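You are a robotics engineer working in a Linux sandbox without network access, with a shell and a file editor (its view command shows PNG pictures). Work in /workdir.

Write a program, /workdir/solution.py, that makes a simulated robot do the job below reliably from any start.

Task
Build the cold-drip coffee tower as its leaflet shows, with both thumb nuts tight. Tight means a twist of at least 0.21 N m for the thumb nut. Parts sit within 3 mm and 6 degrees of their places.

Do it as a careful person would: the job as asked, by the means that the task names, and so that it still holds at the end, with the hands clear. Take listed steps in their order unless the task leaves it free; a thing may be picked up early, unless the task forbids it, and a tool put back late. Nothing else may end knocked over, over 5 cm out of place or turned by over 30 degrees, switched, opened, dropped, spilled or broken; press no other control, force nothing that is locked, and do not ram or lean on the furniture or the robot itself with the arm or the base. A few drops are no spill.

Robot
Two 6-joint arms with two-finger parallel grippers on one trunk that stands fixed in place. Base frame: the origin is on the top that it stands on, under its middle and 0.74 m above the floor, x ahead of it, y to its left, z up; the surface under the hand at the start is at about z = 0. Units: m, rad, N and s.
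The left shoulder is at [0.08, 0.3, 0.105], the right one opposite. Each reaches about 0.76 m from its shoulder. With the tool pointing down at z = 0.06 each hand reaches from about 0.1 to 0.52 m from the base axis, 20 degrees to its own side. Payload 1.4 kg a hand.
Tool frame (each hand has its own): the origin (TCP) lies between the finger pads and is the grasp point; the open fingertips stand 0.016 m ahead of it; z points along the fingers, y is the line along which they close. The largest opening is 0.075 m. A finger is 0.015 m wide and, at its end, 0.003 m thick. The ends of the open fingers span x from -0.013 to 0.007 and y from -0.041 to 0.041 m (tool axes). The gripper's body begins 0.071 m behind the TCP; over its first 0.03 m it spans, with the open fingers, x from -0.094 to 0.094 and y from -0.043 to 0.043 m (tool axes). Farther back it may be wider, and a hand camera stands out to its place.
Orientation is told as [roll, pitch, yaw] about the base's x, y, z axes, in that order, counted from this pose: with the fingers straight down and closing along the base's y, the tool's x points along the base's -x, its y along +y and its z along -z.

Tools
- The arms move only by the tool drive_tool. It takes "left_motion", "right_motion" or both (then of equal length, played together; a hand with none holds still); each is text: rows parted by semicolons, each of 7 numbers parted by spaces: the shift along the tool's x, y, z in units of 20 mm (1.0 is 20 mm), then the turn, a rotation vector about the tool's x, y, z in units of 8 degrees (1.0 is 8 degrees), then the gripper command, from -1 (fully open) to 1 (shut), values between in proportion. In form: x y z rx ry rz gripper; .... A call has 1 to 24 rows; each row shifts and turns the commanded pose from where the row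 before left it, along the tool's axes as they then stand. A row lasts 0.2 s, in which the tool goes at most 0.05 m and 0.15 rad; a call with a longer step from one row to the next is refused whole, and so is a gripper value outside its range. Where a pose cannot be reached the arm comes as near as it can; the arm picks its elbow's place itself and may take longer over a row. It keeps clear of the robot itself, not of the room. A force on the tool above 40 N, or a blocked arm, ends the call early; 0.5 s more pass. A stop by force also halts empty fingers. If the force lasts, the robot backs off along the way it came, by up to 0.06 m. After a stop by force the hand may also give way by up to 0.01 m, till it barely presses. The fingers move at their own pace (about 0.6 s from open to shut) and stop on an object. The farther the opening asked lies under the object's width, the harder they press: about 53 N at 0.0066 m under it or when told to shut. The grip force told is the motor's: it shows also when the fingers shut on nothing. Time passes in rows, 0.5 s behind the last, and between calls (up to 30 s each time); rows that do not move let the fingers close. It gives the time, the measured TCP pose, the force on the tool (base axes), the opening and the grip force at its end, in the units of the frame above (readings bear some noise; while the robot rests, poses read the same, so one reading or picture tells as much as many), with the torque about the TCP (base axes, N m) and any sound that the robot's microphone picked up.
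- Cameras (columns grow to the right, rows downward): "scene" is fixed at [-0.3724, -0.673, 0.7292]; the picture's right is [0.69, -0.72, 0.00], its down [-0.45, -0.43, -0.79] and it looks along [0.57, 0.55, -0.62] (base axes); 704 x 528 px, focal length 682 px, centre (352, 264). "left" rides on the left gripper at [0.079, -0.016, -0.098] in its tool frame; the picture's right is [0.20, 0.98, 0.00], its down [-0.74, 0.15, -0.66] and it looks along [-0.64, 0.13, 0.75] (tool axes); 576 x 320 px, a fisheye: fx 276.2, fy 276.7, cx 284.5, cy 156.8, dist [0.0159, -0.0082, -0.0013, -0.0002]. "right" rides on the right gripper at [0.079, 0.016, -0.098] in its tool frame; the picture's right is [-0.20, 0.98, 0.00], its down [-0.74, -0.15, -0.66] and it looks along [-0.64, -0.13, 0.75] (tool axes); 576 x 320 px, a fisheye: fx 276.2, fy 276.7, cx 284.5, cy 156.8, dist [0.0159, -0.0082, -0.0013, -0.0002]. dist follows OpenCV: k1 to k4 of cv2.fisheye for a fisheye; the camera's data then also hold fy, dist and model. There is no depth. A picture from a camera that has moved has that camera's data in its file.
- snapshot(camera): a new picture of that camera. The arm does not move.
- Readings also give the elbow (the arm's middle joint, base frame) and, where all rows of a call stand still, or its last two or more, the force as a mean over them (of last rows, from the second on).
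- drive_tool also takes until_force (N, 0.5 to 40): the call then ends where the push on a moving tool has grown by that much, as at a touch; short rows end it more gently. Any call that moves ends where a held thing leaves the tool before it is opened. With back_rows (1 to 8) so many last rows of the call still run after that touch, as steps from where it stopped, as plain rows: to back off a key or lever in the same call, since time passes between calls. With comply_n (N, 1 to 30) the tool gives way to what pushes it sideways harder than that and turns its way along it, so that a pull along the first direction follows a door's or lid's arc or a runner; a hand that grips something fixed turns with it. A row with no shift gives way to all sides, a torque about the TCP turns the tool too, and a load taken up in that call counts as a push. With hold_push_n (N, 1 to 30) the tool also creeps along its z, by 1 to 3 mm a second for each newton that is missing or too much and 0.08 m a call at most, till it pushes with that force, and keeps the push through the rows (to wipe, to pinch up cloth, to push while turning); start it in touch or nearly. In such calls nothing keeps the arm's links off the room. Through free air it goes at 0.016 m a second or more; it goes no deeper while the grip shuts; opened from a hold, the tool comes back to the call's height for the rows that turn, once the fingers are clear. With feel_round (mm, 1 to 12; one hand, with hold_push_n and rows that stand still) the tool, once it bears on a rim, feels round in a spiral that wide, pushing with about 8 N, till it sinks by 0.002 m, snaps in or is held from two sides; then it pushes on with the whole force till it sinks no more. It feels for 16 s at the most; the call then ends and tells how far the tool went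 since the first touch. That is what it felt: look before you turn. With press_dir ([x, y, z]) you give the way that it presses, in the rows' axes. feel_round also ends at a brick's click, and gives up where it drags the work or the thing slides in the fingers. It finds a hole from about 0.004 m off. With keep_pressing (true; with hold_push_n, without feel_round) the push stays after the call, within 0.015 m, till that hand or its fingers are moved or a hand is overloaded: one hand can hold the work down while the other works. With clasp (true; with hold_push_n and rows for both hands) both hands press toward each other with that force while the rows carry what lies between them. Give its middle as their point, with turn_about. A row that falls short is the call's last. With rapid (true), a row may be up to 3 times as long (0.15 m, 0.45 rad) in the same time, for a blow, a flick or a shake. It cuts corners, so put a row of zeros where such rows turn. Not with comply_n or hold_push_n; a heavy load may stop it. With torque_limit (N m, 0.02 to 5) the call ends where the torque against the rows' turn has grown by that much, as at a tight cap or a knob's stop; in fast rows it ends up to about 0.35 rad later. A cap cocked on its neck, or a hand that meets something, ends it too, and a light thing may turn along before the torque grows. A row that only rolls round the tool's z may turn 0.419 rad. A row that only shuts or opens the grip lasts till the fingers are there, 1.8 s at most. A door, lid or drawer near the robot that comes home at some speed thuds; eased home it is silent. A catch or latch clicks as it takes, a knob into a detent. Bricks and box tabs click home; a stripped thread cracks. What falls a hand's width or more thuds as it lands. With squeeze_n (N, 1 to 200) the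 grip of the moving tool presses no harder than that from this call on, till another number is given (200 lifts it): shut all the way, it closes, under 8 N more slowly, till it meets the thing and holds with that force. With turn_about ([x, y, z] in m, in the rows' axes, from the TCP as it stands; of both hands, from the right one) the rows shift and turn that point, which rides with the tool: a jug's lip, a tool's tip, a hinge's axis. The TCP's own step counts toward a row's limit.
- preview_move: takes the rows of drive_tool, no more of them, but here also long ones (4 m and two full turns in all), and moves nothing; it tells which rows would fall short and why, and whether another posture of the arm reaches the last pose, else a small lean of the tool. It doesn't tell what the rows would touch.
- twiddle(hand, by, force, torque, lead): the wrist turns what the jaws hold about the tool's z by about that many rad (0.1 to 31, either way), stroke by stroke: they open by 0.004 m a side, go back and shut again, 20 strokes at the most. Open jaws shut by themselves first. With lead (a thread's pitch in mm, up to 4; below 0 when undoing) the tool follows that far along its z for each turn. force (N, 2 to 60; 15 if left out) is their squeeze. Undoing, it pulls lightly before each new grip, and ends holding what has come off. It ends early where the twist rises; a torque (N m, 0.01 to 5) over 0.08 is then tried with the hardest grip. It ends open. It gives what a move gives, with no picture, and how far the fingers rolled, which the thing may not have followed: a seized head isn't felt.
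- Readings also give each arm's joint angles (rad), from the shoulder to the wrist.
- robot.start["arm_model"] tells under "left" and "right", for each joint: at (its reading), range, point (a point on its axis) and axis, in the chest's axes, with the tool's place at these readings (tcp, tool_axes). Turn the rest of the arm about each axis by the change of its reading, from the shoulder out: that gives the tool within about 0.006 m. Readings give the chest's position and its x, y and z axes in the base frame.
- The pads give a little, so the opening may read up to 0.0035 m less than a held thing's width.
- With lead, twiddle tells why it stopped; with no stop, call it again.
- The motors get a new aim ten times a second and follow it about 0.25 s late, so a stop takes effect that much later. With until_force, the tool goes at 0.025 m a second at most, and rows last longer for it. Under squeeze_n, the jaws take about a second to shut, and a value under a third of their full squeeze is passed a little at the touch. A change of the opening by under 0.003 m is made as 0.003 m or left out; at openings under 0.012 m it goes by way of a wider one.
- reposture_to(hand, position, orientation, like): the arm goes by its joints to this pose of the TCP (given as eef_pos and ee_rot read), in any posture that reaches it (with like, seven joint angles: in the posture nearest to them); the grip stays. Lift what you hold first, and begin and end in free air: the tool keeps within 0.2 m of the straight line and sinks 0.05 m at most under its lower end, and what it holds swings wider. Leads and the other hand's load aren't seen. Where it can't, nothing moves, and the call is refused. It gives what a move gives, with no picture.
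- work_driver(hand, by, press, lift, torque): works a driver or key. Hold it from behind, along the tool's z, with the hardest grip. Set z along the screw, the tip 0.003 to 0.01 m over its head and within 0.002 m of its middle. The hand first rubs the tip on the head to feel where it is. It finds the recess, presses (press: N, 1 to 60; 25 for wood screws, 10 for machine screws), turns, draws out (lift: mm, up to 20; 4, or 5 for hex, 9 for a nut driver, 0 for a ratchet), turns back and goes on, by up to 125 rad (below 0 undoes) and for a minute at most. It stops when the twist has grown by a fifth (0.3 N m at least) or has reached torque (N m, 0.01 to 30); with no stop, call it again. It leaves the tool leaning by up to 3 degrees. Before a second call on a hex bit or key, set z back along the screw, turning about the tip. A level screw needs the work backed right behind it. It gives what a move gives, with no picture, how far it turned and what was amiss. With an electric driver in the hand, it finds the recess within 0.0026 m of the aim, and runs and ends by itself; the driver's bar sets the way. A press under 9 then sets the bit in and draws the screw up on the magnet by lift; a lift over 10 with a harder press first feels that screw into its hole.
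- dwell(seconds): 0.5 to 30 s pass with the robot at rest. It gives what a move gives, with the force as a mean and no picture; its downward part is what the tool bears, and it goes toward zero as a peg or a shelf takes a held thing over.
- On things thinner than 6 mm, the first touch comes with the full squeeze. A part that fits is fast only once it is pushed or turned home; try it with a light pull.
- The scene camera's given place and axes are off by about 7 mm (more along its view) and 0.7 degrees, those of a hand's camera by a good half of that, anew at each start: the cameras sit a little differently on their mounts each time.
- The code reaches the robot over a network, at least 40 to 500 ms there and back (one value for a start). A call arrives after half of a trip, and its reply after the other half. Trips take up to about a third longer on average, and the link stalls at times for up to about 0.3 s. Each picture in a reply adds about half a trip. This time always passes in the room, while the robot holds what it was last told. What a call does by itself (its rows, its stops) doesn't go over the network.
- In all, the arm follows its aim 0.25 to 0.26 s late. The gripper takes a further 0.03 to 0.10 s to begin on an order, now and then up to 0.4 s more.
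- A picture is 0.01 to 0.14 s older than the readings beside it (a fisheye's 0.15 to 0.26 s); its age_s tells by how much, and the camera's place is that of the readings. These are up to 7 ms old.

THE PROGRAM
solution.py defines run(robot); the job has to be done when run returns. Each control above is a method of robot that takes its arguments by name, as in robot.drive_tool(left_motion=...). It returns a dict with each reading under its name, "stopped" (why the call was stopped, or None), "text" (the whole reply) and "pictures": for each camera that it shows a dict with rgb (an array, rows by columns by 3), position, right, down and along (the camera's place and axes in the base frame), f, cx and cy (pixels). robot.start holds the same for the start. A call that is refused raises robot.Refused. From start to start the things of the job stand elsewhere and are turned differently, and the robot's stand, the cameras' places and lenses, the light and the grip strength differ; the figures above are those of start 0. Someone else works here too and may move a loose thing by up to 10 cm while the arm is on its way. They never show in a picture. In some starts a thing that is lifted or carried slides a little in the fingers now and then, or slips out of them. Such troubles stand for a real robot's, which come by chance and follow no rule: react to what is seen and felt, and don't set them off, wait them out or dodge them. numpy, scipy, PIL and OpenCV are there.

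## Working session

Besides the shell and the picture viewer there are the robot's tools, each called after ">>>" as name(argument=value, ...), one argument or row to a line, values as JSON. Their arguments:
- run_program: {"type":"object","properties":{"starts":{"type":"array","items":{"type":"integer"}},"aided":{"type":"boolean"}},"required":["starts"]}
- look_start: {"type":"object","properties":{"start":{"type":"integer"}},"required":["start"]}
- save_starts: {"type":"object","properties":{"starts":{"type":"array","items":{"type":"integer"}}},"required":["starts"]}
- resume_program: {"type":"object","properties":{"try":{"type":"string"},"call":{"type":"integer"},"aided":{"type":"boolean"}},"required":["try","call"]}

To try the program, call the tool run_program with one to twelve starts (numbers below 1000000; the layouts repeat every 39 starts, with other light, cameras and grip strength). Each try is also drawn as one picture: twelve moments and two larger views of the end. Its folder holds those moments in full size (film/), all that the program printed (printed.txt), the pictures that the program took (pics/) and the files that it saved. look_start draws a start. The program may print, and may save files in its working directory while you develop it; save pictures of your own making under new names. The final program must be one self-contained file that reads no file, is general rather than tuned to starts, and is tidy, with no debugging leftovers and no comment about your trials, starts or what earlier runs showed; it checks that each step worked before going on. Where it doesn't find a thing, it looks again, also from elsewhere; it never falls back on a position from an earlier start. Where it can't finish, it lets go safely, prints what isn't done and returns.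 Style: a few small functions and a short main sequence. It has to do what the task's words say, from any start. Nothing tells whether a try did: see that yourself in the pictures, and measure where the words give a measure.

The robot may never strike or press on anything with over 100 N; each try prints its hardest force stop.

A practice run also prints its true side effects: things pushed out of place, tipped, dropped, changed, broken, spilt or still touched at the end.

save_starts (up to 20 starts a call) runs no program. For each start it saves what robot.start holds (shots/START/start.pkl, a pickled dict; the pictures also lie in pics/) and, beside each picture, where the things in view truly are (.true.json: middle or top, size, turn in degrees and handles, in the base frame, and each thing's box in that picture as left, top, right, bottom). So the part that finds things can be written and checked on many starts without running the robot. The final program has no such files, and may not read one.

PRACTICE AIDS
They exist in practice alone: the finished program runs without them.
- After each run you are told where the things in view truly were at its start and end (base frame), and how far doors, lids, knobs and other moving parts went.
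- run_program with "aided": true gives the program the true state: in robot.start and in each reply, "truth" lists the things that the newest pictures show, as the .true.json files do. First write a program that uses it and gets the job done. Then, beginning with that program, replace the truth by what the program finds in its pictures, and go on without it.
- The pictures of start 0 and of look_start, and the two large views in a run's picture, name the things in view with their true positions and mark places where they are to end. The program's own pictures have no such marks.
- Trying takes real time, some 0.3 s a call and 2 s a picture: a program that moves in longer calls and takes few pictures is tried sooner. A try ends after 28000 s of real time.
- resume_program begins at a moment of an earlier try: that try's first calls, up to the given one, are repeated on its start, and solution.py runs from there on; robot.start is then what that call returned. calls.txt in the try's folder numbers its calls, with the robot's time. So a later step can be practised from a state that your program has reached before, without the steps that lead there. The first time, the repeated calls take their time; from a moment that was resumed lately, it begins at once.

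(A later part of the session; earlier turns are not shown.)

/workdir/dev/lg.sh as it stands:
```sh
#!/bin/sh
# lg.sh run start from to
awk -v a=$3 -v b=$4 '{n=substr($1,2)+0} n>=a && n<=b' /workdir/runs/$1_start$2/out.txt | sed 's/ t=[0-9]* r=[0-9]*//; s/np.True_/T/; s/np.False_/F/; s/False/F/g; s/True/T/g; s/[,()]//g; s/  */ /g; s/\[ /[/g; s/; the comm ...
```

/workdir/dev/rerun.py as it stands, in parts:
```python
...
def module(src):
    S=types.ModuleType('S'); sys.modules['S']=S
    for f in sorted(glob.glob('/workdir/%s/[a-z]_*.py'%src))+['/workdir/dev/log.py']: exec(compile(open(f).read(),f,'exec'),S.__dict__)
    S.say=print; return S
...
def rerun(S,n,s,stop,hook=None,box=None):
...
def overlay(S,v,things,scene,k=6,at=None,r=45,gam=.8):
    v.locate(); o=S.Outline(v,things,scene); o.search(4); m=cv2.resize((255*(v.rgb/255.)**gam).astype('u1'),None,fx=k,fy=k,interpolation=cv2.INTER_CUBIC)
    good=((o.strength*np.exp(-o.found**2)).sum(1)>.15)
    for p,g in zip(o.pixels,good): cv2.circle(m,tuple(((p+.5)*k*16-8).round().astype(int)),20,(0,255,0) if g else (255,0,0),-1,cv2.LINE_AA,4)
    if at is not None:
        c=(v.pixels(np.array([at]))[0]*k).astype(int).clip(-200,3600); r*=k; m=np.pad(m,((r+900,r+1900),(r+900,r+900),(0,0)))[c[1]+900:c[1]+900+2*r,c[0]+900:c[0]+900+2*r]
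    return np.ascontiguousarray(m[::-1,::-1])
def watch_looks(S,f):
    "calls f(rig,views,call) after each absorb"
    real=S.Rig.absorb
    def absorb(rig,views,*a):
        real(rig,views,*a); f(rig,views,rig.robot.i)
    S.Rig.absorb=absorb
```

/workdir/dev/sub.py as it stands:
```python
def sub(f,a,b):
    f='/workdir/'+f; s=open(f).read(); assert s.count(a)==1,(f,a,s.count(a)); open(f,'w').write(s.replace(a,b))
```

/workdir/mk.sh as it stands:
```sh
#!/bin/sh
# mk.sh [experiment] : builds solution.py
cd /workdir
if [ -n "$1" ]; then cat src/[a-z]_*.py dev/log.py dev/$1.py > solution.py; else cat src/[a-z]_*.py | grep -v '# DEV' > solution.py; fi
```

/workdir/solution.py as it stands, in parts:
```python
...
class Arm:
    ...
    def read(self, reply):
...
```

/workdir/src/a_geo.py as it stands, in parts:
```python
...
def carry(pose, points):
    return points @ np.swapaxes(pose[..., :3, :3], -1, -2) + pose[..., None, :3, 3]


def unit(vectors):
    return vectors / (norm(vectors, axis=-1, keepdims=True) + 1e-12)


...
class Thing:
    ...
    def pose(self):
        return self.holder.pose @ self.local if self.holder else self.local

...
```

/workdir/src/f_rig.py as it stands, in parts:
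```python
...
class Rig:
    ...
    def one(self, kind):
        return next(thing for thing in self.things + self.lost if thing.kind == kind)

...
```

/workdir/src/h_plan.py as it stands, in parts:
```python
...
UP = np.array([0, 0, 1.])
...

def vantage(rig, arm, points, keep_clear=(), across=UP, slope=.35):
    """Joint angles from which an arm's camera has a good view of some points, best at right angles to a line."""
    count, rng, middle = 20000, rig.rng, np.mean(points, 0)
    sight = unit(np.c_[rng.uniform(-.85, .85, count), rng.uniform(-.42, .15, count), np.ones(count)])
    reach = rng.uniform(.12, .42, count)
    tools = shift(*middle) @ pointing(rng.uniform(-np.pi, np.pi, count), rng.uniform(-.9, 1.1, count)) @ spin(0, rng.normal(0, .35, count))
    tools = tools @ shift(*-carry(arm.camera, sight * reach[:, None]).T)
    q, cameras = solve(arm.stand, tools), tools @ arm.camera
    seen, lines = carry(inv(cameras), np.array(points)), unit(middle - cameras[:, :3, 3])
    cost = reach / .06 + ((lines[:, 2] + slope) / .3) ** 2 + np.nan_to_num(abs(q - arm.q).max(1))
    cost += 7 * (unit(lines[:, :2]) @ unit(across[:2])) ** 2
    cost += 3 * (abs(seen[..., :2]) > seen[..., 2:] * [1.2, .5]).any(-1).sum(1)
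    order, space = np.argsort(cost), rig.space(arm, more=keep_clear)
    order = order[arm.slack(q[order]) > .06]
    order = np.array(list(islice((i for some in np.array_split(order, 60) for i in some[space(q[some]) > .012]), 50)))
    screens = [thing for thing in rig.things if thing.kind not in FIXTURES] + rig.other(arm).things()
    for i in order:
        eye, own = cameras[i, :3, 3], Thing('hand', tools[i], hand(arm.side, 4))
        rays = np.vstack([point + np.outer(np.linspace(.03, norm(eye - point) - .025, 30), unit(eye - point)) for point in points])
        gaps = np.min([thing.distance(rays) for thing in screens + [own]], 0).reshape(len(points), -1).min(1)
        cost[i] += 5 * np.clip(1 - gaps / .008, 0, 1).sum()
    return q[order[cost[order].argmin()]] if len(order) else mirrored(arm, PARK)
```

```bash
cd /workdir; grep -h '^#\|Trace\|Error' /tmp/a.txt /tmp/b.txt | head; cat > /tmp/st.py <<'E'
import numpy as np,collections
R=[l.split() for f in('/tmp/a.txt','/tmp/b.txt') for l in open(f) if l[0].isdigit()]
K=collections.defaultdict(list)
for r in R: K[r[2]].append([float(x) for x in r[3:]])
for k,v in K.items():
    v=np.array(v); e=v[:,1:].reshape(-1,4,3); h=np.hypot(e[...,0],e[...,1])
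    print(k,len(v),'lat rms',np.sqrt((h**2).mean(0)).round(2),'med',np.median(h,0).round(2),'max',h.max(0).round(1),'z rms',np.sqrt((e[...,2]**2).mean(0)).round(2))
for r in R:
    e=np.array(r[4:],float).reshape(4,3); h=np.hypot(e[:,0],e[:,1])
    if r[2]=='nut' or h.max()>2.2: print(*r[:4],h.round(1),e[:,2])
E
python /tmp/st.py
```

```text
# 1 423 err Trouble('too many setbacks at the nut')
# 22 549 err Trouble('too many setbacks at the nut')
# 34 44 err IndexError('list index out of range')
carafe 9 lat rms [0.75 0.75 0.82 0.82] med [0.72 0.72 0.73 0.73] max [1.2 1.2 1.2 1.2] z rms [0.48 0.48 0.69 0.67]
tube 52 lat rms [2.47 2.47 2.81 2.77] med [1.27 1.27 1.45 1.5 ] max [7.6 7.6 8.1 8.1] z rms [0.86 0.82 0.96 0.95]
shelf 25 lat rms [1.13 1.12 1.26 1.46] med [1.02 1.02 1.2  1.34] max [2.1 2.1 2.4 2.4] z rms [0.69 0.69 0.78 0.82]
grounds 9 lat rms [0.91 0.91 0.69 0.7 ] med [0.85 0.85 0.6  0.6 ] max [1.4 1.4 1.  1.1] z rms [0.63 0.63 0.44 0.45]
strainer 9 lat rms [0.59 0.59 0.69 0.69] med [0.5  0.5  0.67 0.67] max [1.  1.  1.1 1.1] z rms [0.51 0.51 0.49 0.49]
nut 27 lat rms [5.52 1.75 1.7  1.69] med [2.21 1.41 1.35 1.35] max [13.4  3.7  4.   3.9] z rms [1.28 0.99 0.94 0.94]
flask 5 lat rms [0.8  0.79 0.88 0.86] med [0.61 0.61 0.76 0.76] max [1.2 1.2 1.3 1.3] z rms [0.79 0.79 0.91 0.91]
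lid 8 lat rms [1.11 1.09 1.04 1.05] med [0.84 0.79 0.91 0.92] max [1.9 1.9 1.6 1.6] z rms [2.7  2.71 3.2  3.14]
1 471 nut 0.35 [6.3 1.4 1.3 1.3] [-0.3  1.   1.   1. ]
1 487 nut 0.35 [8.7 1.5 1.9 1.9] [-1.   0.5  0.4  0.4]
1 506 nut 0.35 [9.8 1.2 2.  2. ] [-0.4  1.1  1.   1. ]
1 525 nut 0.35 [10.1  1.2  1.8  1.8] [-1.1  0.6  0.5  0.5]
1 661 nut 0.35 [7.4 1.8 1.6 1.6] [0.1 1.5 1.5 1.5]
1 676 nut 0.35 [11.6  3.5  2.9  2.9] [-1.   0.6  0.7  0.7]
1 688 nut 0.35 [13.4  3.3  2.4  2.4] [-0.9  0.8  0.9  0.9]
1 865 nut 0.35 [2.  2.  2.3 2.3] [-3.3 -3.3 -3.  -3. ]
2 448 nut 0.43 [1.  0.9 0.9 0.9] [0.7 0.8 0.9 0.9]
2 671 nut 0.31 [1.6 1.6 1.6 1.6] [1.3 1.5 1.5 1.5]
3 384 tube 0.31 [0.4 0.4 5.3 5.3] [ 0.5  0.5 -2.8 -2.8]
3 477 nut 0.28 [1.7 1.7 1.7 1.7] [0.5 0.6 0.6 0.6]
3 675 nut 0.31 [0.4 0.5 0.5 0.5] [0.2 0.4 0.4 0.4]
3 692 nut 0.31 [0.4 0.4 0.5 0.5] [0.5 0.8 0.7 0.7]
4 398 tube 0.31 [5.3 5.3 5.8 5.8] [-1.2 -1.2 -1.3 -1.3]
4 413 tube 0.31 [6.1 6.1 6.7 6.7] [-0.7 -0.7 -0.5 -0.5]
4 426 tube 0.31 [7.6 7.6 8.1 8.1] [0.1 0.1 0.3 0.3]
4 445 tube 0.31 [6.8 6.8 7.5 7.5] [0.  0.  0.5 0.6]
4 489 tube 0.31 [0.4 0.4 4.4 4.3] [0.4 0.4 0.2 0.2]
4 552 shelf 0.31 [1.1 1.1 0.9 2.3] [0.9 0.9 1.1 1.3]
4 568 shelf 0.31 [1.2 1.2 1.  2.4] [1.1 1.1 1.2 1.4]
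4 631 nut 0.28 [0.4 0.4 0.4 0.4] [0.8 0.8 0.9 0.9]
4 922 nut 0.31 [0.8 0.8 0.8 0.8] [0.5 0.5 0.5 0.5]
6 458 nut 0.30 [0.6 0.6 0.6 0.6] [0.4 0.5 0.5 0.5]
6 658 nut 0.26 [2.5 1.7 1.7 1.7] [-0.4  0.6  0.6  0.6]
22 104 tube 0.42 [2.2 2.2 2.2 2.2] [-2.6 -2.5 -2.5 -2.5]
22 225 tube 0.26 [2.4 2.4 3.  3. ] [-1.3 -1.3 -1.4 -1.4]
22 244 tube 0.27 [2.  2.  2.5 2.3] [-1.  -1.  -1.4 -1.4]
22 257 tube 0.26 [2.  2.  2.5 2.4] [-0.7 -0.7 -1.  -0.9]
22 593 nut 0.43 [4.8 1.7 1.3 1.3] [-2.1 -0.5 -0.2 -0.2]
22 612 nut 0.43 [7.5 1.7 1.  1. ] [-3.4 -1.  -0.6 -0.6]
22 708 nut 0.42 [3.5 0.4 0.4 0.4] [-2.6 -0.7 -0.6 -0.6]
24 110 tube 0.23 [2.5 2.5 2.5 2.5] [1.5 1.5 1.5 1.5]
24 148 tube 0.26 [3.1 3.1 3.1 3. ] [-1.2 -1.2 -1.2 -1.1]
24 331 tube 0.31 [1.9 1.9 2.5 2.5] [-0.3 -0.3 -0.9 -0.8]
24 480 nut 0.28 [2.2 2.2 2.1 2.1] [-0.6 -0.5 -0.5 -0.5]
24 679 nut 0.32 [2.8 2.6 2.5 2.5] [-1.   0.4  0.4  0.4]
16 107 tube 0.22 [4.3 4.3 3.8 2.9] [-0.8 -0.8 -0.7  0. ]
16 120 tube 0.22 [3.  3.  2.3 1.6] [0.2 0.2 0.5 0.9]
16 156 tube 0.24 [3.7 3.7 3.8 3.5] [-1.5  0.5  0.5  0.4]
16 383 tube 0.25 [4.3 4.3 4.3 4.3] [1.7 1.7 1.7 1.7]
16 420 tube 0.26 [2.4 2.4 2.5 2.5] [ 0.2  0.2 -2.  -1.9]
16 431 tube 0.27 [2.6 2.6 2.7 2.7] [1.7 1.7 1.5 1.5]
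16 590 nut 0.22 [3.5 3.7 4.  3.9] [-0.3 -0.2 -0.1 -0.1]
20 485 tube 0.27 [2.6 2.6 2.6 2.6] [0.7 0.7 0.6 0.6]
20 537 shelf 0.24 [0.2 0.2 2.4 2.4] [-0.3 -0.3  0.2  0.2]
20 596 nut 0.24 [0.7 0.5 0.5 0.5] [0.3 0.4 0.4 0.4]
20 615 nut 0.24 [1.2 1.1 1.1 1.1] [0.8 0.8 0.8 0.8]
20 720 nut 0.21 [1.9 0.8 0.8 0.8] [0.1 1.  1.  1. ]
20 1012 nut 0.29 [0.9 1.  1.  1. ] [-0.2 -0.2 -0.2 -0.2]
```

```bash
cd /workdir; export OMP_NUM_THREADS=1 OPENBLAS_NUM_THREADS=1; cp src_017/e_fit.py src/e_fit.py; dev/lg.sh 017 4 380 432 150 | grep -v "slide\|creep"; cat > /tmp/o.py <<'E'
import sys; sys.path.insert(0,'/workdir/dev')
from rerun import *
S=module('src_017'); ims=[]
def f(rig,views,i):
    if i in want:
        t=[a.held for a in rig.arms if a.held][0]
        for v in views: ims.append(overlay(S,v,[t,rig.one('base')],rig.things+rig.fixed,k=3,at=S.carry(t.pose,np.array([[0,0,.02]]))[0],r=80)); print(i,v.arm.name,S.unit(t.centre-v.pose[:3,3]))
watch_looks(S,f)
for s,want in (4,[392,398]),(16,[107,383]):
    for w in want: rerun(S,17,s,w)
ims=ims[:2]+ims[4:]
cv2.imwrite('/tmp/m.png',np.vstack([np.hstack(ims[:4]),np.hstack(ims[4:8])])[...,::-1])
E
python /tmp/o.py
```

```text
[381] look r tube 70/0.85 err[-3. 0.2 0.2] tilt 0.1/0
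[384] look r tube 114/0.84 err[-2.9 0.4 0.3] tilt 0.1/0
[385] grip r 0.0 -> 17.0 55.5
[387] look r tube 79/0.86 err[-2.2 -0.1 0.4] tilt 0.6/0
[387] held off plan [-0.8 0.0 -0.5 -0.1 -0.8 0.1]
[387] ENTER tube drop 0.0
[392] look rl tube 116/0.58 err[0.9 0.2 -0.7] tilt 0.8/1 | at [77.3 1.2 239.6] lean [-0.6 -0.5] | base 65/0.72 err[-2.3 0.2 0.2] tilt 0.0/0 yaw -22.9/
[395] look rl tube 112/0.62 err[2.1 1.5 -0.5] tilt 0.6/2 | at [75.9 0.8 220.8] lean [0.4 0.4] | base 67/0.72 err[-2.5 0.2 0.2] tilt 0.0/0 yaw -22.9/-2
[398] look rl tube 112/0.64 err[2.6 1.3 -0.9] tilt 0.8/2 | at [75.5 0.3 221.3] lean [0.6 0.6] | base 68/0.72 err[-2.6 0.2 0.2] tilt 0.0/0 yaw -23.0/-2
[401] look rl tube 114/0.70 err[2.8 0.7 -0.4] tilt 1.1/1 | at [75.5 0.6 218. ] lean [-1. -0.8] | base 69/0.68 err[-2.4 -0.3 0.2] tilt 0.2/1 yaw -23.1/
[404] look rl tube 117/0.65 err[2.8 0.3 -0.1] tilt 0.2/0 | at [75.5 1.5 231.1] lean [0.3 -0.1] | base 75/0.69 err[-3. -0.1 0.2] tilt 0.1/0 yaw -23.4/-
[407] look rl tube 122/0.57 err[3.2 0.4 0.5] tilt 0.9/0 | at [74.2 -0.4 222.7] lean [0.8 0.5] | base 74/0.70 err[-3.2 -0.1 0.2] tilt 0.1/0 yaw -23.4/-
[413] look rl tube 121/0.66 err[2.9 0.6 -0.5] tilt 0.7/0 | at [75.8 0.4 218.6] lean [0.6 0.4] | base 65/0.70 err[-3.2 -0.2 0.2] tilt 0.2/0 yaw -23.4/-
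[416] look rl tube 137/0.71 err[2.7 1. 0.1] tilt 0.8/2 | at [75.7 0.7 218.3] lean [-0.6 -0.7] | base 63/0.67 err[-2.7 -0.2 0.2] tilt 0.3/0 yaw -23.2/-
[419] look rl tube 137/0.65 err[3.5 0.7 -0.4] tilt 0.2/1 | at [75.2 0.4 230.9] lean [-0. -0.] | base 76/0.71 err[-3.7 -0.4 0.1] tilt 0.2/0 yaw -23.5/-
[423] look rl tube 138/0.66 err[3.3 0.4 0.1] tilt 0.6/1 | at [74.8 0.1 220.4] lean [0.5 0.2] | base 73/0.69 err[-3.8 -0.5 0.2] tilt 0.3/0 yaw -23.5/-2
[426] look rl tube 138/0.64 err[3.7 0.4 0.3] tilt 0.5/1 | at [74.4 -0. 222.5] lean [0.4 0.1] | base 74/0.66 err[-3.8 -0.6 0.1] tilt 0.3/0 yaw -23.5/-2
[429] look rl tube 119/0.71 err[1.9 0. -0.4] tilt 0.3/3 | at [74.6 0.2 217.9] lean [-0.2 -0.5] | base 66/0.68 err[-3.6 -0.2 0.2] tilt 0.4/0 yaw -23.6/
[432] look rl tube 120/0.66 err[2.4 0.7 -0.4] tilt 0.2/3 | at [74.8 0.3 230.7] lean [0.1 -0.1] | base 74/0.67 err[-4.2 -0.5 0.2] tilt 0.3/0 yaw -23.6/
392 right [ 0.9306  0.1696 -0.3243]
392 left [ 0.4282 -0.9005  0.0756]
392 right [ 0.9306  0.1696 -0.3243]
392 left [ 0.4282 -0.9005  0.0756]
398 right [ 0.9251  0.1686 -0.3402]
398 left [ 0.4279 -0.9037  0.0163]
107 right [-0.2801  0.959   0.0431]
107 left [ 0.8184 -0.574  -0.0291]
383 left [ 0.933  -0.1674 -0.3186]
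383 right [ 0.3074  0.8462 -0.4352]
```

View /tmp/m.png

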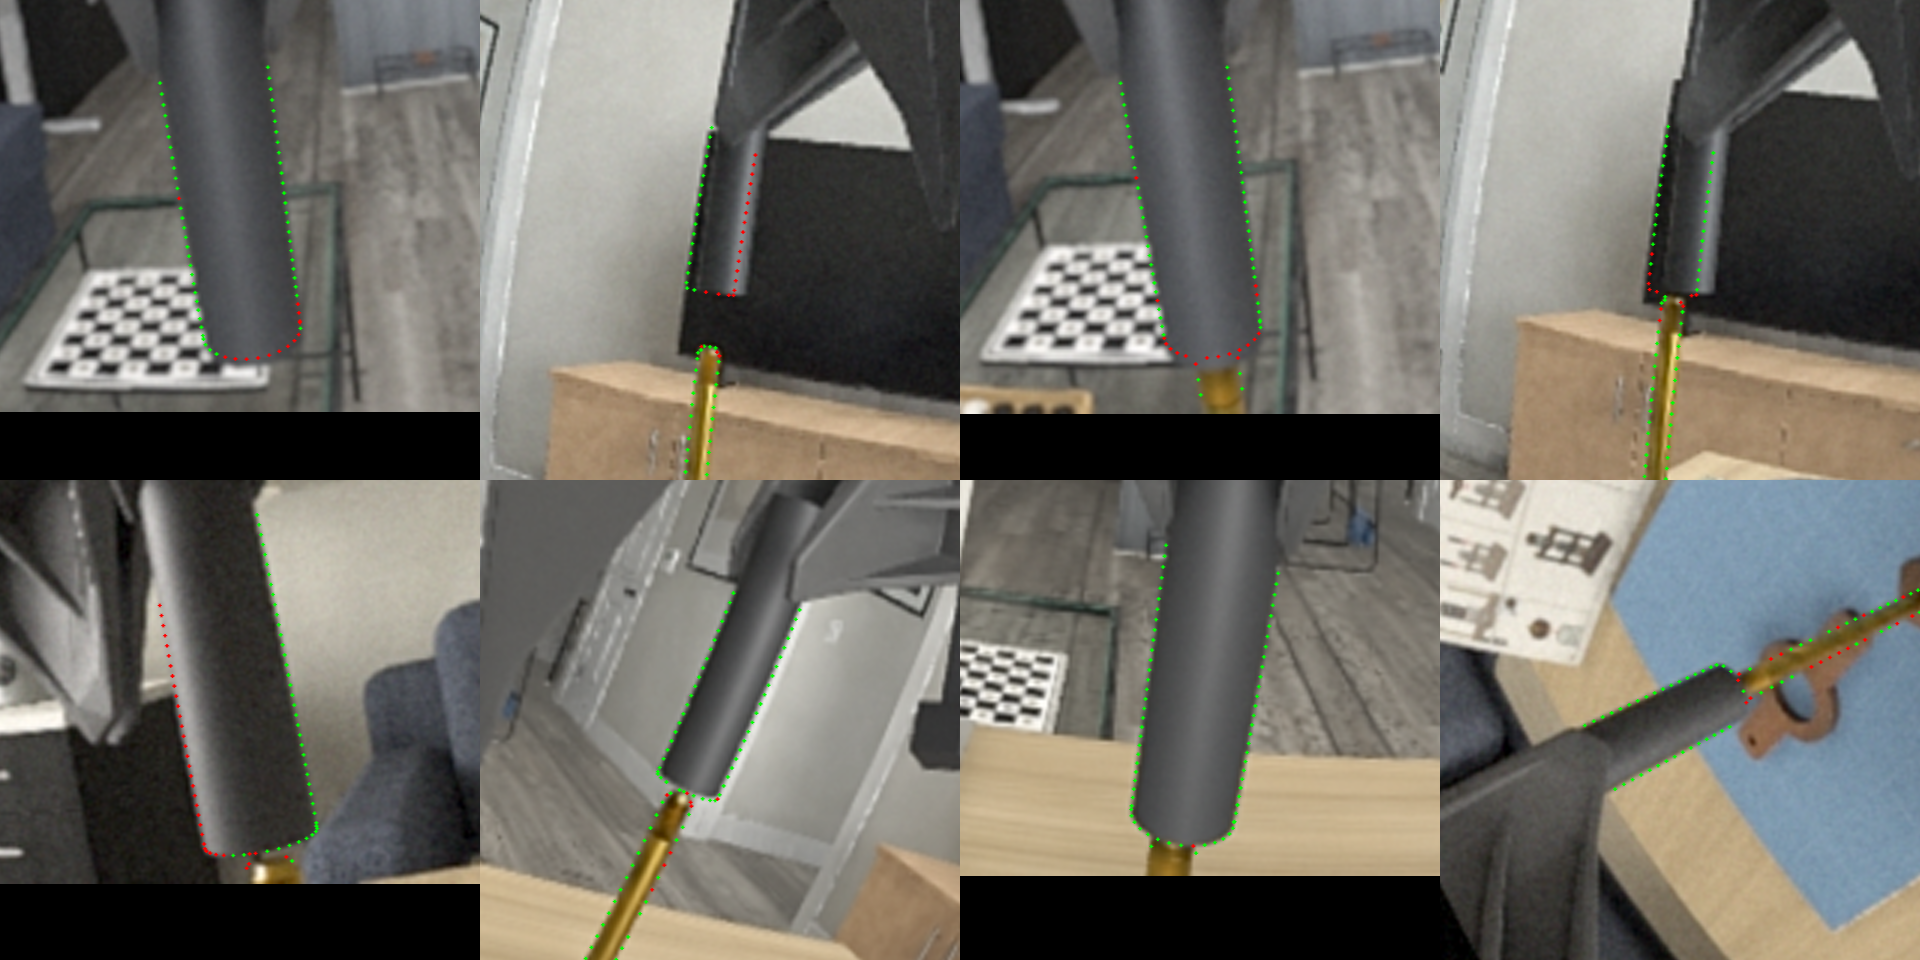

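```bash
cd /workdir; export OMP_NUM_THREADS=1 OPENBLAS_NUM_THREADS=1; cat > /tmp/e4.py <<'E'
import sys; sys.path.insert(0,'/workdir/dev')
from sub import sub
sub('src/h_plan.py',"across=UP, slope=.35)","across=UP, slope=.45)")
sub('src/h_plan.py',"((lines[:, 2] + slope) / .3) ** 2","((lines[:, 2] + slope) / .27) ** 2")
E
python /tmp/e4.py; cat dev/vantest.py; cat dev/full.py; (timeout 550 python dev/fake.py 22 > /tmp/a.txt 2>&1 &); timeout 550 python dev/fake.py 16 > /tmp/b.txt 2>&1; sleep 20; tail -n 5 /tmp/a.txt /tmp/b.txt
```

```text
import sys; sys.path.insert(0,'/workdir/dev')
from rerun import *
import time
S=module('src')
for f in sorted(glob.glob('cases/v_*.pkl'))[int(sys.argv[1])::int(sys.argv[2])]:
    rig,arm,pts,keep,across,q0,seat,turn,drop=pickle.load(open(f,'rb')); mid=np.mean(pts,0)
    def tell(q,across):
        if np.allclose(q,S.mirrored(arm,S.PARK)): return 'PARK',across
        cam=S.frames(arm.stand,q)[-1]@arm.camera; v=mid-cam[:3,3]
        return 'd%.0f x%.0f e%.0f'%(100*S.norm(v),np.degrees(np.arccos(abs(S.unit(v[:2])@S.unit(across[:2])))),np.degrees(np.arcsin(-S.unit(v)[2]))),v
    t=time.time(); q1=S.vantage(rig,arm,pts,keep,across); t=time.time()-t; a,v=tell(q1,across); arm.q=q1; q2=S.vantage(rig,arm,pts,keep,v)
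    print(f[8:-4],seat.kind[:5],arm.name[0],tell(q0,across)[0],'->',a,'| then',tell(q2,v)[0],'%.1fs'%t,flush=True)

==> /tmp/a.txt <==
The tower is built.
1003.1999999999991 48.735779762268066 633

==> /tmp/b.txt <==
The tower is built.
1228.6000000000006 67.48393845558167 746
```

```bash
cd /workdir; rm -rf cases; rm -rf src_018; cp -r src src_018; ./mk.sh full; python -c "import ast;ast.parse(open('solution.py').read())"; df -h /workdir | tail -1; du -sh runs
```

```text
/dev/vda        252G  5.3G   76G   7% /
3.7G	runs
```

>>> run_program(
  starts=[40,55,59,61,63,73,75,62,76,48,56],
  aided=true,
)

```text
start 40: the program ran to its end; ended at 1913 s after 1078 calls; force stops 0; side effects: none; picture: runs/018_start40/film.png
truly, at the start (base frame, m): tower base middle [0.236, 0.207, 0.12], turned -12.0 degrees; coffee carafe middle [0.426, 0.106, 0.043], turned 12.0 degrees; spacer tube middle [0.22, 0.015, 0.05], turned -90.0 degrees; spacer tube middle [0.285, 0.014, 0.05], turned -90.0 degrees; spacer tube middle [0.22, -0.045, 0.05], turned -90.0 degrees; spacer tube middle [0.285, -0.046, 0.05], turned -90.0 degrees; tower shelf middle [0.165, 0.534, 0.015], turned 84.0 degrees; tower shelf middle [0.338, 0.457, 0.015], turned 178.0 degrees; grounds cylinder middle [0.188, 0.358, 0.037], turned 56.0 degrees; coffee strainer middle [0.448, 0.571, 0.033], turned -158.0 degrees; water flask middle [0.168, -0.101, 0.05], turned 0.0 degrees; flask lid middle [0.431, -0.068, 0.025], turned 57.0 degrees; thumb nut middle [0.331, -0.158, 0.017], turned -107.0 degrees; thumb nut middle [0.237, -0.101, 0.017], turned 131.0 degrees; blue work board middle [0.321, 0.184, 0.016], turned -90.0 degrees; coffee tower leaflet middle [0.603, 0.47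, 0.133], turned -90.0 degrees
truly, at the end (base frame, m): tower base middle [0.235, 0.208, 0.12], turned -12.0 degrees; coffee carafe middle [0.235, 0.209, 0.069], turned -1.0 degrees; spacer tube middle [0.308, 0.192, 0.166], turned -58.0 degrees; spacer tube middle [0.309, 0.193, 0.076], turned -142.0 degrees; spacer tube middle [0.162, 0.225, 0.166], turned -116.0 degrees; spacer tube middle [0.161, 0.225, 0.076], turned -121.0 degrees; tower shelf middle [0.235, 0.209, 0.211], turned -13.0 degrees; tower shelf middle [0.235, 0.209, 0.121], turned 168.0 degrees; grounds cylinder middle [0.234, 0.208, 0.137], turned 55.0 degrees; coffee strainer middle [0.233, 0.209, 0.153], turned -164.0 degrees; water flask middle [0.234, 0.207, 0.234], turned 92.0 degrees; flask lid middle [0.235, 0.208, 0.281], turned -56.0 degrees; thumb nut middle [0.162, 0.224, 0.223], turned -84.0 degrees; thumb nut middle [0.308, 0.192, 0.223], turned 46.0 degrees
The tower is built.

start 55: the program ran to its end; ended at 2835 s after 1482 calls; force stops 0; side effects: none; picture: runs/018_start55/film.png
truly, at the start (base frame, m): tower base middle [0.191, 0.109, 0.12], turned 36.0 degrees; coffee carafe middle [0.387, 0.19, 0.043], turned 68.0 degrees; spacer tube middle [0.2, -0.033, 0.05], turned -93.0 degrees; spacer tube middle [0.265, -0.036, 0.05], turned -93.0 degrees; spacer tube middle [0.197, -0.093, 0.05], turned -93.0 degrees; spacer tube middle [0.262, -0.096, 0.05], turned -93.0 degrees; tower shelf middle [0.198, 0.418, 0.015], turned 75.0 degrees; tower shelf middle [0.307, 0.392, 0.015], turned -93.0 degrees; grounds cylinder middle [0.339, 0.534, 0.037], turned -76.0 degrees; coffee strainer middle [0.409, 0.302, 0.033], turned 42.0 degrees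; water flask middle [0.372, 0.057, 0.05], turned -8.0 degrees; flask lid middle [0.48, 0.115, 0.023], turned -70.0 degrees; thumb nut middle [0.435, -0.004, 0.017], turned 33.0 degrees; thumb nut middle [0.203, -0.228, 0.017], turned -68.0 degrees; blue work board middle [0.309, 0.132, 0.016], turned -93.0 degrees; coffee tower leaflet middle [0.603, 0.47, 0.133], turned -90.0 degrees
truly, at the end (base frame, m): tower base middle [0.192, 0.11, 0.12], turned 35.0 degrees; coffee carafe middle [0.192, 0.109, 0.069], turned -33.0 degrees; spacer tube middle [0.254, 0.154, 0.076], turned -138.0 degrees; spacer tube middle [0.131, 0.067, 0.166], turned -8.0 degrees; spacer tube middle [0.131, 0.066, 0.076], turned 167.0 degrees; spacer tube middle [0.254, 0.153, 0.166], turned 164.0 degrees; tower shelf middle [0.193, 0.109, 0.211], turned 35.0 degrees; tower shelf middle [0.192, 0.109, 0.121], turned -145.0 degrees; grounds cylinder middle [0.193, 0.108, 0.137], turned -160.0 degrees; coffee strainer middle [0.195, 0.108, 0.153], turned 56.0 degrees; water flask middle [0.192, 0.109, 0.234], turned 88.0 degrees; flask lid middle [0.193, 0.109, 0.281], turned -7.0 degrees; thumb nut middle [0.131, 0.067, 0.223], turned 68.0 degrees; thumb nut middle [0.253, 0.153, 0.223], turned -28.0 degrees
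Setback at the tube: the tube slid in the fingers.
Setback at the tube: the tube is not where it was.
Setback at the shelf: no way to take the shelf.
Setback at the shelf: stopped in row 6 (left hand): the held thing left the tool; the commanded pose is now the measured one.
Setback at the shelf: stopped in row 5 (left hand): the held thing left the tool; the commanded pose is now the measured one.
Setback at the shelf: a pose is out of reach.
Setback at the shelf: the shelf is not where it was.
The tower is built.

start 59: the program ran to its end; ended at 2165 s after 1109 calls; force stops 0; side effects: none; picture: runs/018_start59/film.png
truly, at the start (base frame, m): tower base middle [0.281, 0.124, 0.12], turned -79.0 degrees; coffee carafe middle [0.432, 0.238, 0.043], turned -172.0 degrees; spacer tube middle [0.231, -0.083, 0.05], turned -90.0 degrees; spacer tube middle [0.296, -0.084, 0.05], turned -90.0 degrees; spacer tube middle [0.231, -0.143, 0.05], turned -90.0 degrees; spacer tube middle [0.296, -0.144, 0.05], turned -90.0 degrees; tower shelf middle [0.217, 0.347, 0.015], turned -90.0 degrees; tower shelf middle [0.317, 0.346, 0.015], turned -90.0 degrees; grounds cylinder middle [0.28, 0.486, 0.037], turned -22.0 degrees; coffee strainer middle [0.455, 0.475, 0.033], turned -126.0 degrees; water flask middle [0.488, 0.078, 0.05], turned -43.0 degrees; flask lid middle [0.361, -0.031, 0.025], turned 86.0 degrees; thumb nut middle [0.304, -0.308, 0.017], turned -93.0 degrees; thumb nut middle [0.159, -0.151, 0.012], turned 80.0 degrees; coffee tower leaflet middle [0.603, 0.37, 0.133], turned -90.0 degrees; blue work board middle [0.331, 0.086, 0.016], turned -90.0 degrees
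truly, at the end (base frame, m): tower base middle [0.281, 0.125, 0.12], turned -79.0 degrees; coffee carafe middle [0.28, 0.126, 0.069], turned 127.0 degrees; spacer tube middle [0.296, 0.051, 0.076], turned -64.0 degrees; spacer tube middle [0.267, 0.198, 0.166], turned -77.0 degrees; spacer tube middle [0.266, 0.199, 0.076], turned -64.0 degrees; spacer tube middle [0.295, 0.052, 0.166], turned -116.0 degrees; tower shelf middle [0.28, 0.125, 0.211], turned 101.0 degrees; tower shelf middle [0.281, 0.125, 0.121], turned -79.0 degrees; grounds cylinder middle [0.281, 0.125, 0.137], turned -143.0 degrees; coffee strainer middle [0.282, 0.124, 0.153], turned 97.0 degrees; water flask middle [0.281, 0.124, 0.234], turned -103.0 degrees; flask lid middle [0.281, 0.123, 0.281], turned 70.0 degrees; thumb nut middle [0.296, 0.051, 0.223], turned 14.0 degrees; thumb nut middle [0.267, 0.198, 0.223], turned 166.0 degrees
Setback at the carafe: the carafe is not where it was.
Setback at the lid: the lid is not where it was.
The tower is built.

start 61: the program ran to its end; ended at 1872 s after 1002 calls; force stops 0; side effects: none; picture: runs/018_start61/film.png
truly, at the start (base frame, m): tower base middle [0.153, 0.072, 0.116], turned 76.0 degrees; coffee carafe middle [0.38, 0.534, 0.04], turned 104.0 degrees; spacer tube middle [0.235, -0.08, 0.05], turned -90.0 degrees; spacer tube middle [0.3, -0.08, 0.05], turned -90.0 degrees; spacer tube middle [0.235, -0.14, 0.05], turned -90.0 degrees; spacer tube middle [0.3, -0.14, 0.05], turned -90.0 degrees; tower shelf middle [0.162, 0.431, 0.014], turned 154.0 degrees; tower shelf middle [0.32, 0.35, 0.015], turned -90.0 degrees; grounds cylinder middle [0.336, 0.189, 0.037], turned -22.0 degrees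; coffee strainer middle [0.442, 0.184, 0.033], turned -119.0 degrees; water flask middle [0.488, 0.09, 0.05], turned 164.0 degrees; flask lid middle [0.407, -0.177, 0.025], turned 11.0 degrees; thumb nut middle [0.417, -0.255, 0.017], turned 172.0 degrees; thumb nut middle [0.249, -0.208, 0.017], turned -5.0 degrees; coffee tower leaflet middle [0.603, 0.37, 0.133], turned -90.0 degrees; blue work board middle [0.335, 0.09, 0.016], turned -90.0 degrees
truly, at the end (base frame, m): tower base middle [0.149, 0.073, 0.116], turned 77.0 degrees; coffee carafe middle [0.156, 0.072, 0.066], turned 145.0 degrees; spacer tube middle [0.16, 0.146, 0.163], turned -48.0 degrees; spacer tube middle [0.172, 0.145, 0.074], turned -162.0 degrees; spacer tube middle [0.126, 0.001, 0.161], turned -37.0 degrees; spacer tube middle [0.137, 0.0, 0.072], turned -63.0 degrees; tower shelf middle [0.137, 0.074, 0.207], turned -104.0 degrees; tower shelf middle [0.148, 0.073, 0.117], turned -103.0 degrees; grounds cylinder middle [0.145, 0.073, 0.133], turned -98.0 degrees; coffee strainer middle [0.141, 0.074, 0.149], turned 165.0 degrees; water flask middle [0.133, 0.074, 0.23], turned 159.0 degrees; flask lid middle [0.127, 0.074, 0.276], turned 111.0 degrees; thumb nut middle [0.153, 0.147, 0.22], turned -131.0 degrees; thumb nut middle [0.118, 0.001, 0.217], turned -25.0 degrees
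Setback at the carafe: the carafe did not go in.
The tower is built.

start 63: the program ran to its end; ended at 1947 s after 1033 calls; force stops 0; side effects: none; picture: runs/018_start63/film.png
truly, at the start (base frame, m): tower base middle [0.457, -0.159, 0.118], turned -11.0 degrees; coffee carafe middle [0.258, 0.008, 0.043], turned 91.0 degrees; spacer tube middle [0.235, -0.28, 0.05], turned -90.0 degrees; spacer tube middle [0.3, -0.28, 0.05], turned -90.0 degrees; spacer tube middle [0.235, -0.34, 0.05], turned -90.0 degrees; spacer tube middle [0.3, -0.34, 0.05], turned -90.0 degrees; tower shelf middle [0.195, 0.193, 0.015], turned -60.0 degrees; tower shelf middle [0.32, 0.15, 0.015], turned -90.0 degrees; grounds cylinder middle [0.444, -0.013, 0.037], turned -103.0 degrees; coffee strainer middle [0.18, 0.016, 0.033], turned 30.0 degrees; water flask middle [0.101, -0.456, 0.029], turned 97.0 degrees; flask lid middle [0.38, -0.449, 0.025], turned 34.0 degrees; thumb nut middle [0.487, -0.401, 0.017], turned 114.0 degrees; thumb nut middle [0.34, -0.261, 0.017], turned 177.0 degrees; blue work board middle [0.335, -0.11, 0.016], turned -90.0 degrees; coffee tower leaflet middle [0.603, 0.17, 0.133], turned -90.0 degrees
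truly, at the end (base frame, m): tower base middle [0.456, -0.161, 0.118], turned -12.0 degrees; coffee carafe middle [0.455, -0.16, 0.067], turned 52.0 degrees; spacer tube middle [0.384, -0.146, 0.166], turned -21.0 degrees; spacer tube middle [0.382, -0.146, 0.076], turned -67.0 degrees; spacer tube middle [0.531, -0.177, 0.162], turned -9.0 degrees; spacer tube middle [0.528, -0.177, 0.072], turned 33.0 degrees; tower shelf middle [0.459, -0.161, 0.209], turned 168.0 degrees; tower shelf middle [0.456, -0.162, 0.119], turned 168.0 degrees; grounds cylinder middle [0.458, -0.161, 0.135], turned -116.0 degrees; coffee strainer middle [0.459, -0.16, 0.151], turned -80.0 degrees; water flask middle [0.46, -0.161, 0.233], turned -97.0 degrees; flask lid middle [0.462, -0.16, 0.279], turned 58.0 degrees; thumb nut middle [0.385, -0.145, 0.223], turned 129.0 degrees; thumb nut middle [0.532, -0.177, 0.219], turned 96.0 degrees
The tower is built.

start 73: the program ran to its end; ended at 2106 s after 1042 calls; force stops 0; side effects: none; picture: runs/018_start73/film.png
truly, at the start (base frame, m): tower base middle [0.299, 0.136, 0.12], turned -90.0 degrees; coffee carafe middle [0.337, 0.288, 0.043], turned 98.0 degrees; spacer tube middle [0.234, -0.034, 0.05], turned -90.0 degrees; spacer tube middle [0.299, -0.034, 0.05], turned -90.0 degrees; spacer tube middle [0.233, -0.094, 0.05], turned -90.0 degrees; spacer tube middle [0.298, -0.094, 0.05], turned -90.0 degrees; tower shelf middle [0.165, 0.398, 0.014], turned -91.0 degrees; tower shelf middle [0.284, 0.432, 0.015], turned 82.0 degrees; grounds cylinder middle [0.424, 0.112, 0.037], turned -157.0 degrees; coffee strainer middle [0.453, 0.38, 0.033], turned -78.0 degrees; water flask middle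 [0.488, -0.216, 0.05], turned -101.0 degrees; flask lid middle [0.172, 0.014, 0.025], turned 144.0 degrees; thumb nut middle [0.389, -0.194, 0.017], turned 37.0 degrees; thumb nut middle [0.506, 0.021, 0.012], turned 95.0 degrees; blue work board middle [0.334, 0.136, 0.016], turned -90.0 degrees; coffee tower leaflet middle [0.603, 0.47, 0.133], turned -90.0 degrees
truly, at the end (base frame, m): tower base middle [0.299, 0.136, 0.12], turned -90.0 degrees; coffee carafe middle [0.297, 0.137, 0.069], turned 7.0 degrees; spacer tube middle [0.298, 0.061, 0.076], turned -153.0 degrees; spacer tube middle [0.299, 0.211, 0.166], turned -64.0 degrees; spacer tube middle [0.299, 0.211, 0.076], turned -51.0 degrees; spacer tube middle [0.298, 0.061, 0.166], turned -157.0 degrees; tower shelf middle [0.298, 0.136, 0.121], turned 90.0 degrees; tower shelf middle [0.298, 0.136, 0.211], turned 90.0 degrees; grounds cylinder middle [0.299, 0.137, 0.137], turned 94.0 degrees; coffee strainer middle [0.299, 0.138, 0.153], turned -155.0 degrees; water flask middle [0.298, 0.135, 0.234], turned -21.0 degrees; flask lid middle [0.298, 0.134, 0.281], turned 170.0 degrees; coffee tower leaflet middle [0.603, 0.47, 0.133], turned -90.0 degrees
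Setback at the lid: stopped in row 6 (left hand): the held thing left the tool; the commanded pose is now the measured one.
The tower is built.

start 75: the program ran to its end; ended at 1870 s after 1077 calls; force stops 0; side effects: none; picture: runs/018_start75/film.png
truly, at the start (base frame, m): tower base middle [0.224, 0.194, 0.12], turned 0.0 degrees; coffee carafe middle [0.342, 0.558, 0.043], turned 3.0 degrees; spacer tube middle [0.195, -0.028, 0.05], turned -92.0 degrees; spacer tube middle [0.26, -0.03, 0.05], turned -92.0 degrees; spacer tube middle [0.193, -0.088, 0.05], turned -92.0 degrees; spacer tube middle [0.258, -0.09, 0.05], turned -92.0 degrees; tower shelf middle [0.162, 0.481, 0.015], turned 112.0 degrees; tower shelf middle [0.409, 0.121, 0.015], turned -86.0 degrees; grounds cylinder middle [0.34, 0.299, 0.037], turned -23.0 degrees; coffee strainer middle [0.215, 0.307, 0.033], turned 120.0 degrees; water flask middle [0.487, -0.076, 0.035], turned -117.0 degrees; flask lid middle [0.3, -0.172, 0.025], turned -72.0 degrees; thumb nut middle [0.443, -0.148, 0.017], turned -138.0 degrees; thumb nut middle [0.43, -0.205, 0.017], turned -163.0 degrees; blue work board middle [0.301, 0.139, 0.016], turned -92.0 degrees; coffee tower leaflet middle [0.597, 0.465, 0.133], turned -91.0 degrees
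truly, at the end (base frame, m): tower base middle [0.223, 0.194, 0.12], turned 1.0 degrees; coffee carafe middle [0.223, 0.194, 0.069], turned 176.0 degrees; spacer tube middle [0.298, 0.195, 0.166], turned -47.0 degrees; spacer tube middle [0.298, 0.196, 0.076], turned 50.0 degrees; spacer tube middle [0.147, 0.193, 0.166], turned -18.0 degrees; spacer tube middle [0.148, 0.192, 0.076], turned -109.0 degrees; tower shelf middle [0.223, 0.194, 0.211], turned 2.0 degrees; tower shelf middle [0.223, 0.194, 0.121], turned 1.0 degrees; grounds cylinder middle [0.223, 0.194, 0.137], turned -26.0 degrees; coffee strainer middle [0.223, 0.194, 0.153], turned 107.0 degrees; water flask middle [0.222, 0.193, 0.234], turned -36.0 degrees; flask lid middle [0.222, 0.192, 0.281], turned -78.0 degrees; thumb nut middle [0.148, 0.192, 0.223], turned -179.0 degrees; coffee tower leaflet middle [0.597, 0.465, 0.133], turned -91.0 degrees
Setback at the nut: the nut did not go in.
Setback at the lid: the lid did not go in.
The tower is built.

start 62: the program ran to its end; ended at 2222 s after 1002 calls; force stops 0; side effects: none; picture: runs/018_start62/film.png
truly, at the start (base frame, m): tower base middle [0.262, -0.135, 0.12], turned -92.0 degrees; coffee carafe middle [0.42, 0.025, 0.043], turned -119.0 degrees; spacer tube middle [0.235, -0.28, 0.05], turned -90.0 degrees; spacer tube middle [0.3, -0.28, 0.05], turned -90.0 degrees; spacer tube middle [0.235, -0.34, 0.05], turned -90.0 degrees; spacer tube middle [0.3, -0.34, 0.05], turned -90.0 degrees; tower shelf middle [0.205, 0.077, 0.015], turned 99.0 degrees; tower shelf middle [0.32, 0.15, 0.015], turned -90.0 degrees; grounds cylinder middle [0.385, 0.372, 0.027], turned -179.0 degrees; coffee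 strainer middle [0.314, 0.303, 0.033], turned -106.0 degrees; water flask middle [0.4, -0.125, 0.05], turned 156.0 degrees; flask lid middle [0.162, -0.458, 0.023], turned -20.0 degrees; thumb nut middle [0.243, -0.47, 0.017], turned 25.0 degrees; thumb nut middle [0.43, -0.505, 0.017], turned -172.0 degrees; blue work board middle [0.335, -0.11, 0.016], turned -90.0 degrees; coffee tower leaflet middle [0.603, 0.17, 0.133], turned -90.0 degrees
truly, at the end (base frame, m): tower base middle [0.26, -0.135, 0.12], turned -94.0 degrees; coffee carafe middle [0.26, -0.137, 0.069], turned -18.0 degrees; spacer tube middle [0.265, -0.06, 0.166], turned -101.0 degrees; spacer tube middle [0.264, -0.06, 0.076], turned -138.0 degrees; spacer tube middle [0.255, -0.21, 0.166], turned -4.0 degrees; spacer tube middle [0.255, -0.209, 0.076], turned -129.0 degrees; tower shelf middle [0.26, -0.135, 0.211], turned 86.0 degrees; tower shelf middle [0.26, -0.135, 0.121], turned -93.0 degrees; grounds cylinder middle [0.259, -0.136, 0.137], turned 86.0 degrees; coffee strainer middle [0.259, -0.137, 0.153], turned 150.0 degrees; water flask middle [0.259, -0.135, 0.234], turned -127.0 degrees; flask lid middle [0.259, -0.134, 0.281], turned 149.0 degrees; thumb nut middle [0.255, -0.21, 0.223], turned 157.0 degrees; thumb nut middle [0.264, -0.06, 0.223], turned -171.0 degrees
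Setback at the strainer: the strainer is not where it was.
The tower is built.

start 76: the program ran to its end; ended at 2042 s after 1042 calls; force stops 0; side effects: none; picture: runs/018_start76/film.png
truly, at the start (base frame, m): tower base middle [0.201, -0.095, 0.12], turned -47.0 degrees; coffee carafe middle [0.397, -0.093, 0.043], turned -35.0 degrees; spacer tube middle [0.235, -0.28, 0.05], turned -90.0 degrees; spacer tube middle [0.3, -0.28, 0.05], turned -90.0 degrees; spacer tube middle [0.235, -0.34, 0.05], turned -90.0 degrees; spacer tube middle [0.3, -0.34, 0.05], turned -90.0 degrees; tower shelf middle [0.193, 0.215, 0.015], turned 79.0 degrees; tower shelf middle [0.32, 0.15, 0.015], turned -90.0 degrees; grounds cylinder middle [0.305, 0.287, 0.037], turned 76.0 degrees; coffee strainer middle [0.471, 0.085, 0.033], turned -179.0 degrees; water flask middle [0.434, -0.376, 0.05], turned -135.0 degrees; flask lid middle [0.449, -0.212, 0.025], turned 155.0 degrees; thumb nut middle [0.341, -0.427, 0.017], turned -20.0 degrees; thumb nut middle [0.162, -0.456, 0.012], turned -105.0 degrees; blue work board middle [0.335, -0.11, 0.016], turned -90.0 degrees; coffee tower leaflet middle [0.603, 0.17, 0.133], turned -90.0 degrees
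truly, at the end (base frame, m): tower base middle [0.201, -0.094, 0.12], turned -47.0 degrees; coffee carafe middle [0.201, -0.095, 0.069], turned 70.0 degrees; spacer tube middle [0.15, -0.039, 0.166], turned -82.0 degrees; spacer tube middle [0.15, -0.039, 0.076], turned -104.0 degrees; spacer tube middle [0.252, -0.15, 0.166], turned 10.0 degrees; spacer tube middle [0.252, -0.15, 0.076], turned -59.0 degrees; tower shelf middle [0.201, -0.094, 0.211], turned 132.0 degrees; tower shelf middle [0.201, -0.094, 0.121], turned 133.0 degrees; grounds cylinder middle [0.203, -0.094, 0.137], turned 46.0 degrees; coffee strainer middle [0.204, -0.094, 0.153], turned 179.0 degrees; water flask middle [0.201, -0.096, 0.234], turned 2.0 degrees; flask lid middle [0.201, -0.095, 0.281], turned 139.0 degrees; thumb nut middle [0.252, -0.15, 0.223], turned 83.0 degrees; thumb nut middle [0.15, -0.039, 0.223], turned 103.0 degrees
Setback at the strainer: stopped in row 6 (left hand): the held thing left the tool; the commanded pose is now the measured one.
Setback at the flask: stopped in row 6 (right hand): the held thing left the tool; the commanded pose is now the measured one.
The tower is built.

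start 48: the program ran to its end; ended at 1796 s after 1021 calls; force stops 0; side effects: none; picture: runs/018_start48/film.png
truly, at the start (base frame, m): tower base middle [0.3, 0.19, 0.12], turned -90.0 degrees; coffee carafe middle [0.444, 0.551, 0.043], turned -61.0 degrees; spacer tube middle [0.235, 0.02, 0.05], turned -90.0 degrees; spacer tube middle [0.3, 0.02, 0.05], turned -90.0 degrees; spacer tube middle [0.235, -0.04, 0.05], turned -90.0 degrees; spacer tube middle [0.3, -0.04, 0.05], turned -90.0 degrees; tower shelf middle [0.162, 0.479, 0.014], turned -138.0 degrees; tower shelf middle [0.32, 0.45, 0.015], turned -90.0 degrees; grounds cylinder middle [0.413, 0.408, 0.037], turned -96.0 degrees; coffee strainer middle [0.434, 0.3, 0.033], turned 17.0 degrees; water flask middle [0.173, 0.22, 0.05], turned -89.0 degrees; flask lid middle [0.421, 0.123, 0.025], turned 59.0 degrees; thumb nut middle [0.187, 0.086, 0.017], turned -66.0 degrees; thumb nut middle [0.507, -0.146, 0.012], turned 39.0 degrees; blue work board middle [0.335, 0.19, 0.016], turned -90.0 degrees; coffee tower leaflet middle [0.603, 0.47, 0.133], turned -90.0 degrees
truly, at the end (base frame, m): tower base middle [0.301, 0.19, 0.12], turned -90.0 degrees; coffee carafe middle [0.3, 0.191, 0.069], turned 35.0 degrees; spacer tube middle [0.301, 0.116, 0.076], turned 23.0 degrees; spacer tube middle [0.301, 0.265, 0.166], turned -57.0 degrees; spacer tube middle [0.302, 0.265, 0.076], turned -145.0 degrees; spacer tube middle [0.301, 0.115, 0.166], turned -71.0 degrees; tower shelf middle [0.301, 0.191, 0.211], turned 90.0 degrees; tower shelf middle [0.301, 0.19, 0.121], turned -90.0 degrees; grounds cylinder middle [0.301, 0.19, 0.137], turned -128.0 degrees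; coffee strainer middle [0.301, 0.19, 0.153], turned -51.0 degrees; water flask middle [0.302, 0.19, 0.234], turned -136.0 degrees; flask lid middle [0.302, 0.19, 0.281], turned -6.0 degrees; thumb nut middle [0.301, 0.115, 0.223], turned -148.0 degrees; thumb nut middle [0.301, 0.265, 0.223], turned 39.0 degrees
Setback at the shelf: the shelf is not where it was.
The tower is built.

start 56: the program ran to its end; ended at 1697 s after 961 calls; force stops 0; side effects: none; picture: runs/018_start56/film.png
truly, at the start (base frame, m): tower base middle [0.207, -0.05, 0.12], turned 35.0 degrees; coffee carafe middle [0.418, 0.176, 0.043], turned -173.0 degrees; spacer tube middle [0.235, -0.18, 0.05], turned -90.0 degrees; spacer tube middle [0.3, -0.18, 0.05], turned -90.0 degrees; spacer tube middle [0.235, -0.24, 0.05], turned -90.0 degrees; spacer tube middle [0.3, -0.24, 0.05], turned -90.0 degrees; tower shelf middle [0.28, 0.395, 0.015], turned 1.0 degrees; tower shelf middle [0.276, 0.196, 0.015], turned -83.0 degrees; grounds cylinder middle [0.113, 0.105, 0.025], turned -91.0 degrees; coffee strainer middle [0.402, 0.291, 0.033], turned 26.0 degrees; water flask middle [0.441, -0.036, 0.05], turned 156.0 degrees; flask lid middle [0.491, -0.146, 0.025], turned -17.0 degrees; thumb nut middle [0.184, -0.221, 0.017], turned 2.0 degrees; thumb nut middle [0.446, -0.323, 0.017], turned 9.0 degrees; coffee tower leaflet middle [0.603, 0.27, 0.133], turned -90.0 degrees; blue work board middle [0.335, -0.01, 0.016], turned -90.0 degrees
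truly, at the end (base frame, m): tower base middle [0.195, -0.047, 0.118], turned 34.0 degrees; coffee carafe middle [0.197, -0.049, 0.067], turned 103.0 degrees; spacer tube middle [0.131, -0.09, 0.161], turned -26.0 degrees; spacer tube middle [0.135, -0.09, 0.071], turned -35.0 degrees; spacer tube middle [0.255, -0.005, 0.167], turned -123.0 degrees; spacer tube middle [0.259, -0.005, 0.077], turned -55.0 degrees; tower shelf middle [0.195, -0.048, 0.119], turned -146.0 degrees; tower shelf middle [0.19, -0.048, 0.209], turned -146.0 degrees; grounds cylinder middle [0.192, -0.048, 0.135], turned -109.0 degrees; coffee strainer middle [0.19, -0.048, 0.151], turned 19.0 degrees; water flask middle [0.189, -0.048, 0.232], turned -128.0 degrees; flask lid middle [0.186, -0.047, 0.279], turned -71.0 degrees; thumb nut middle [0.128, -0.09, 0.218], turned 29.0 degrees; thumb nut middle [0.252, -0.005, 0.224], turned -17.0 degrees
Setback at the tube: no clear way for the left arm.
The tower is built.
```

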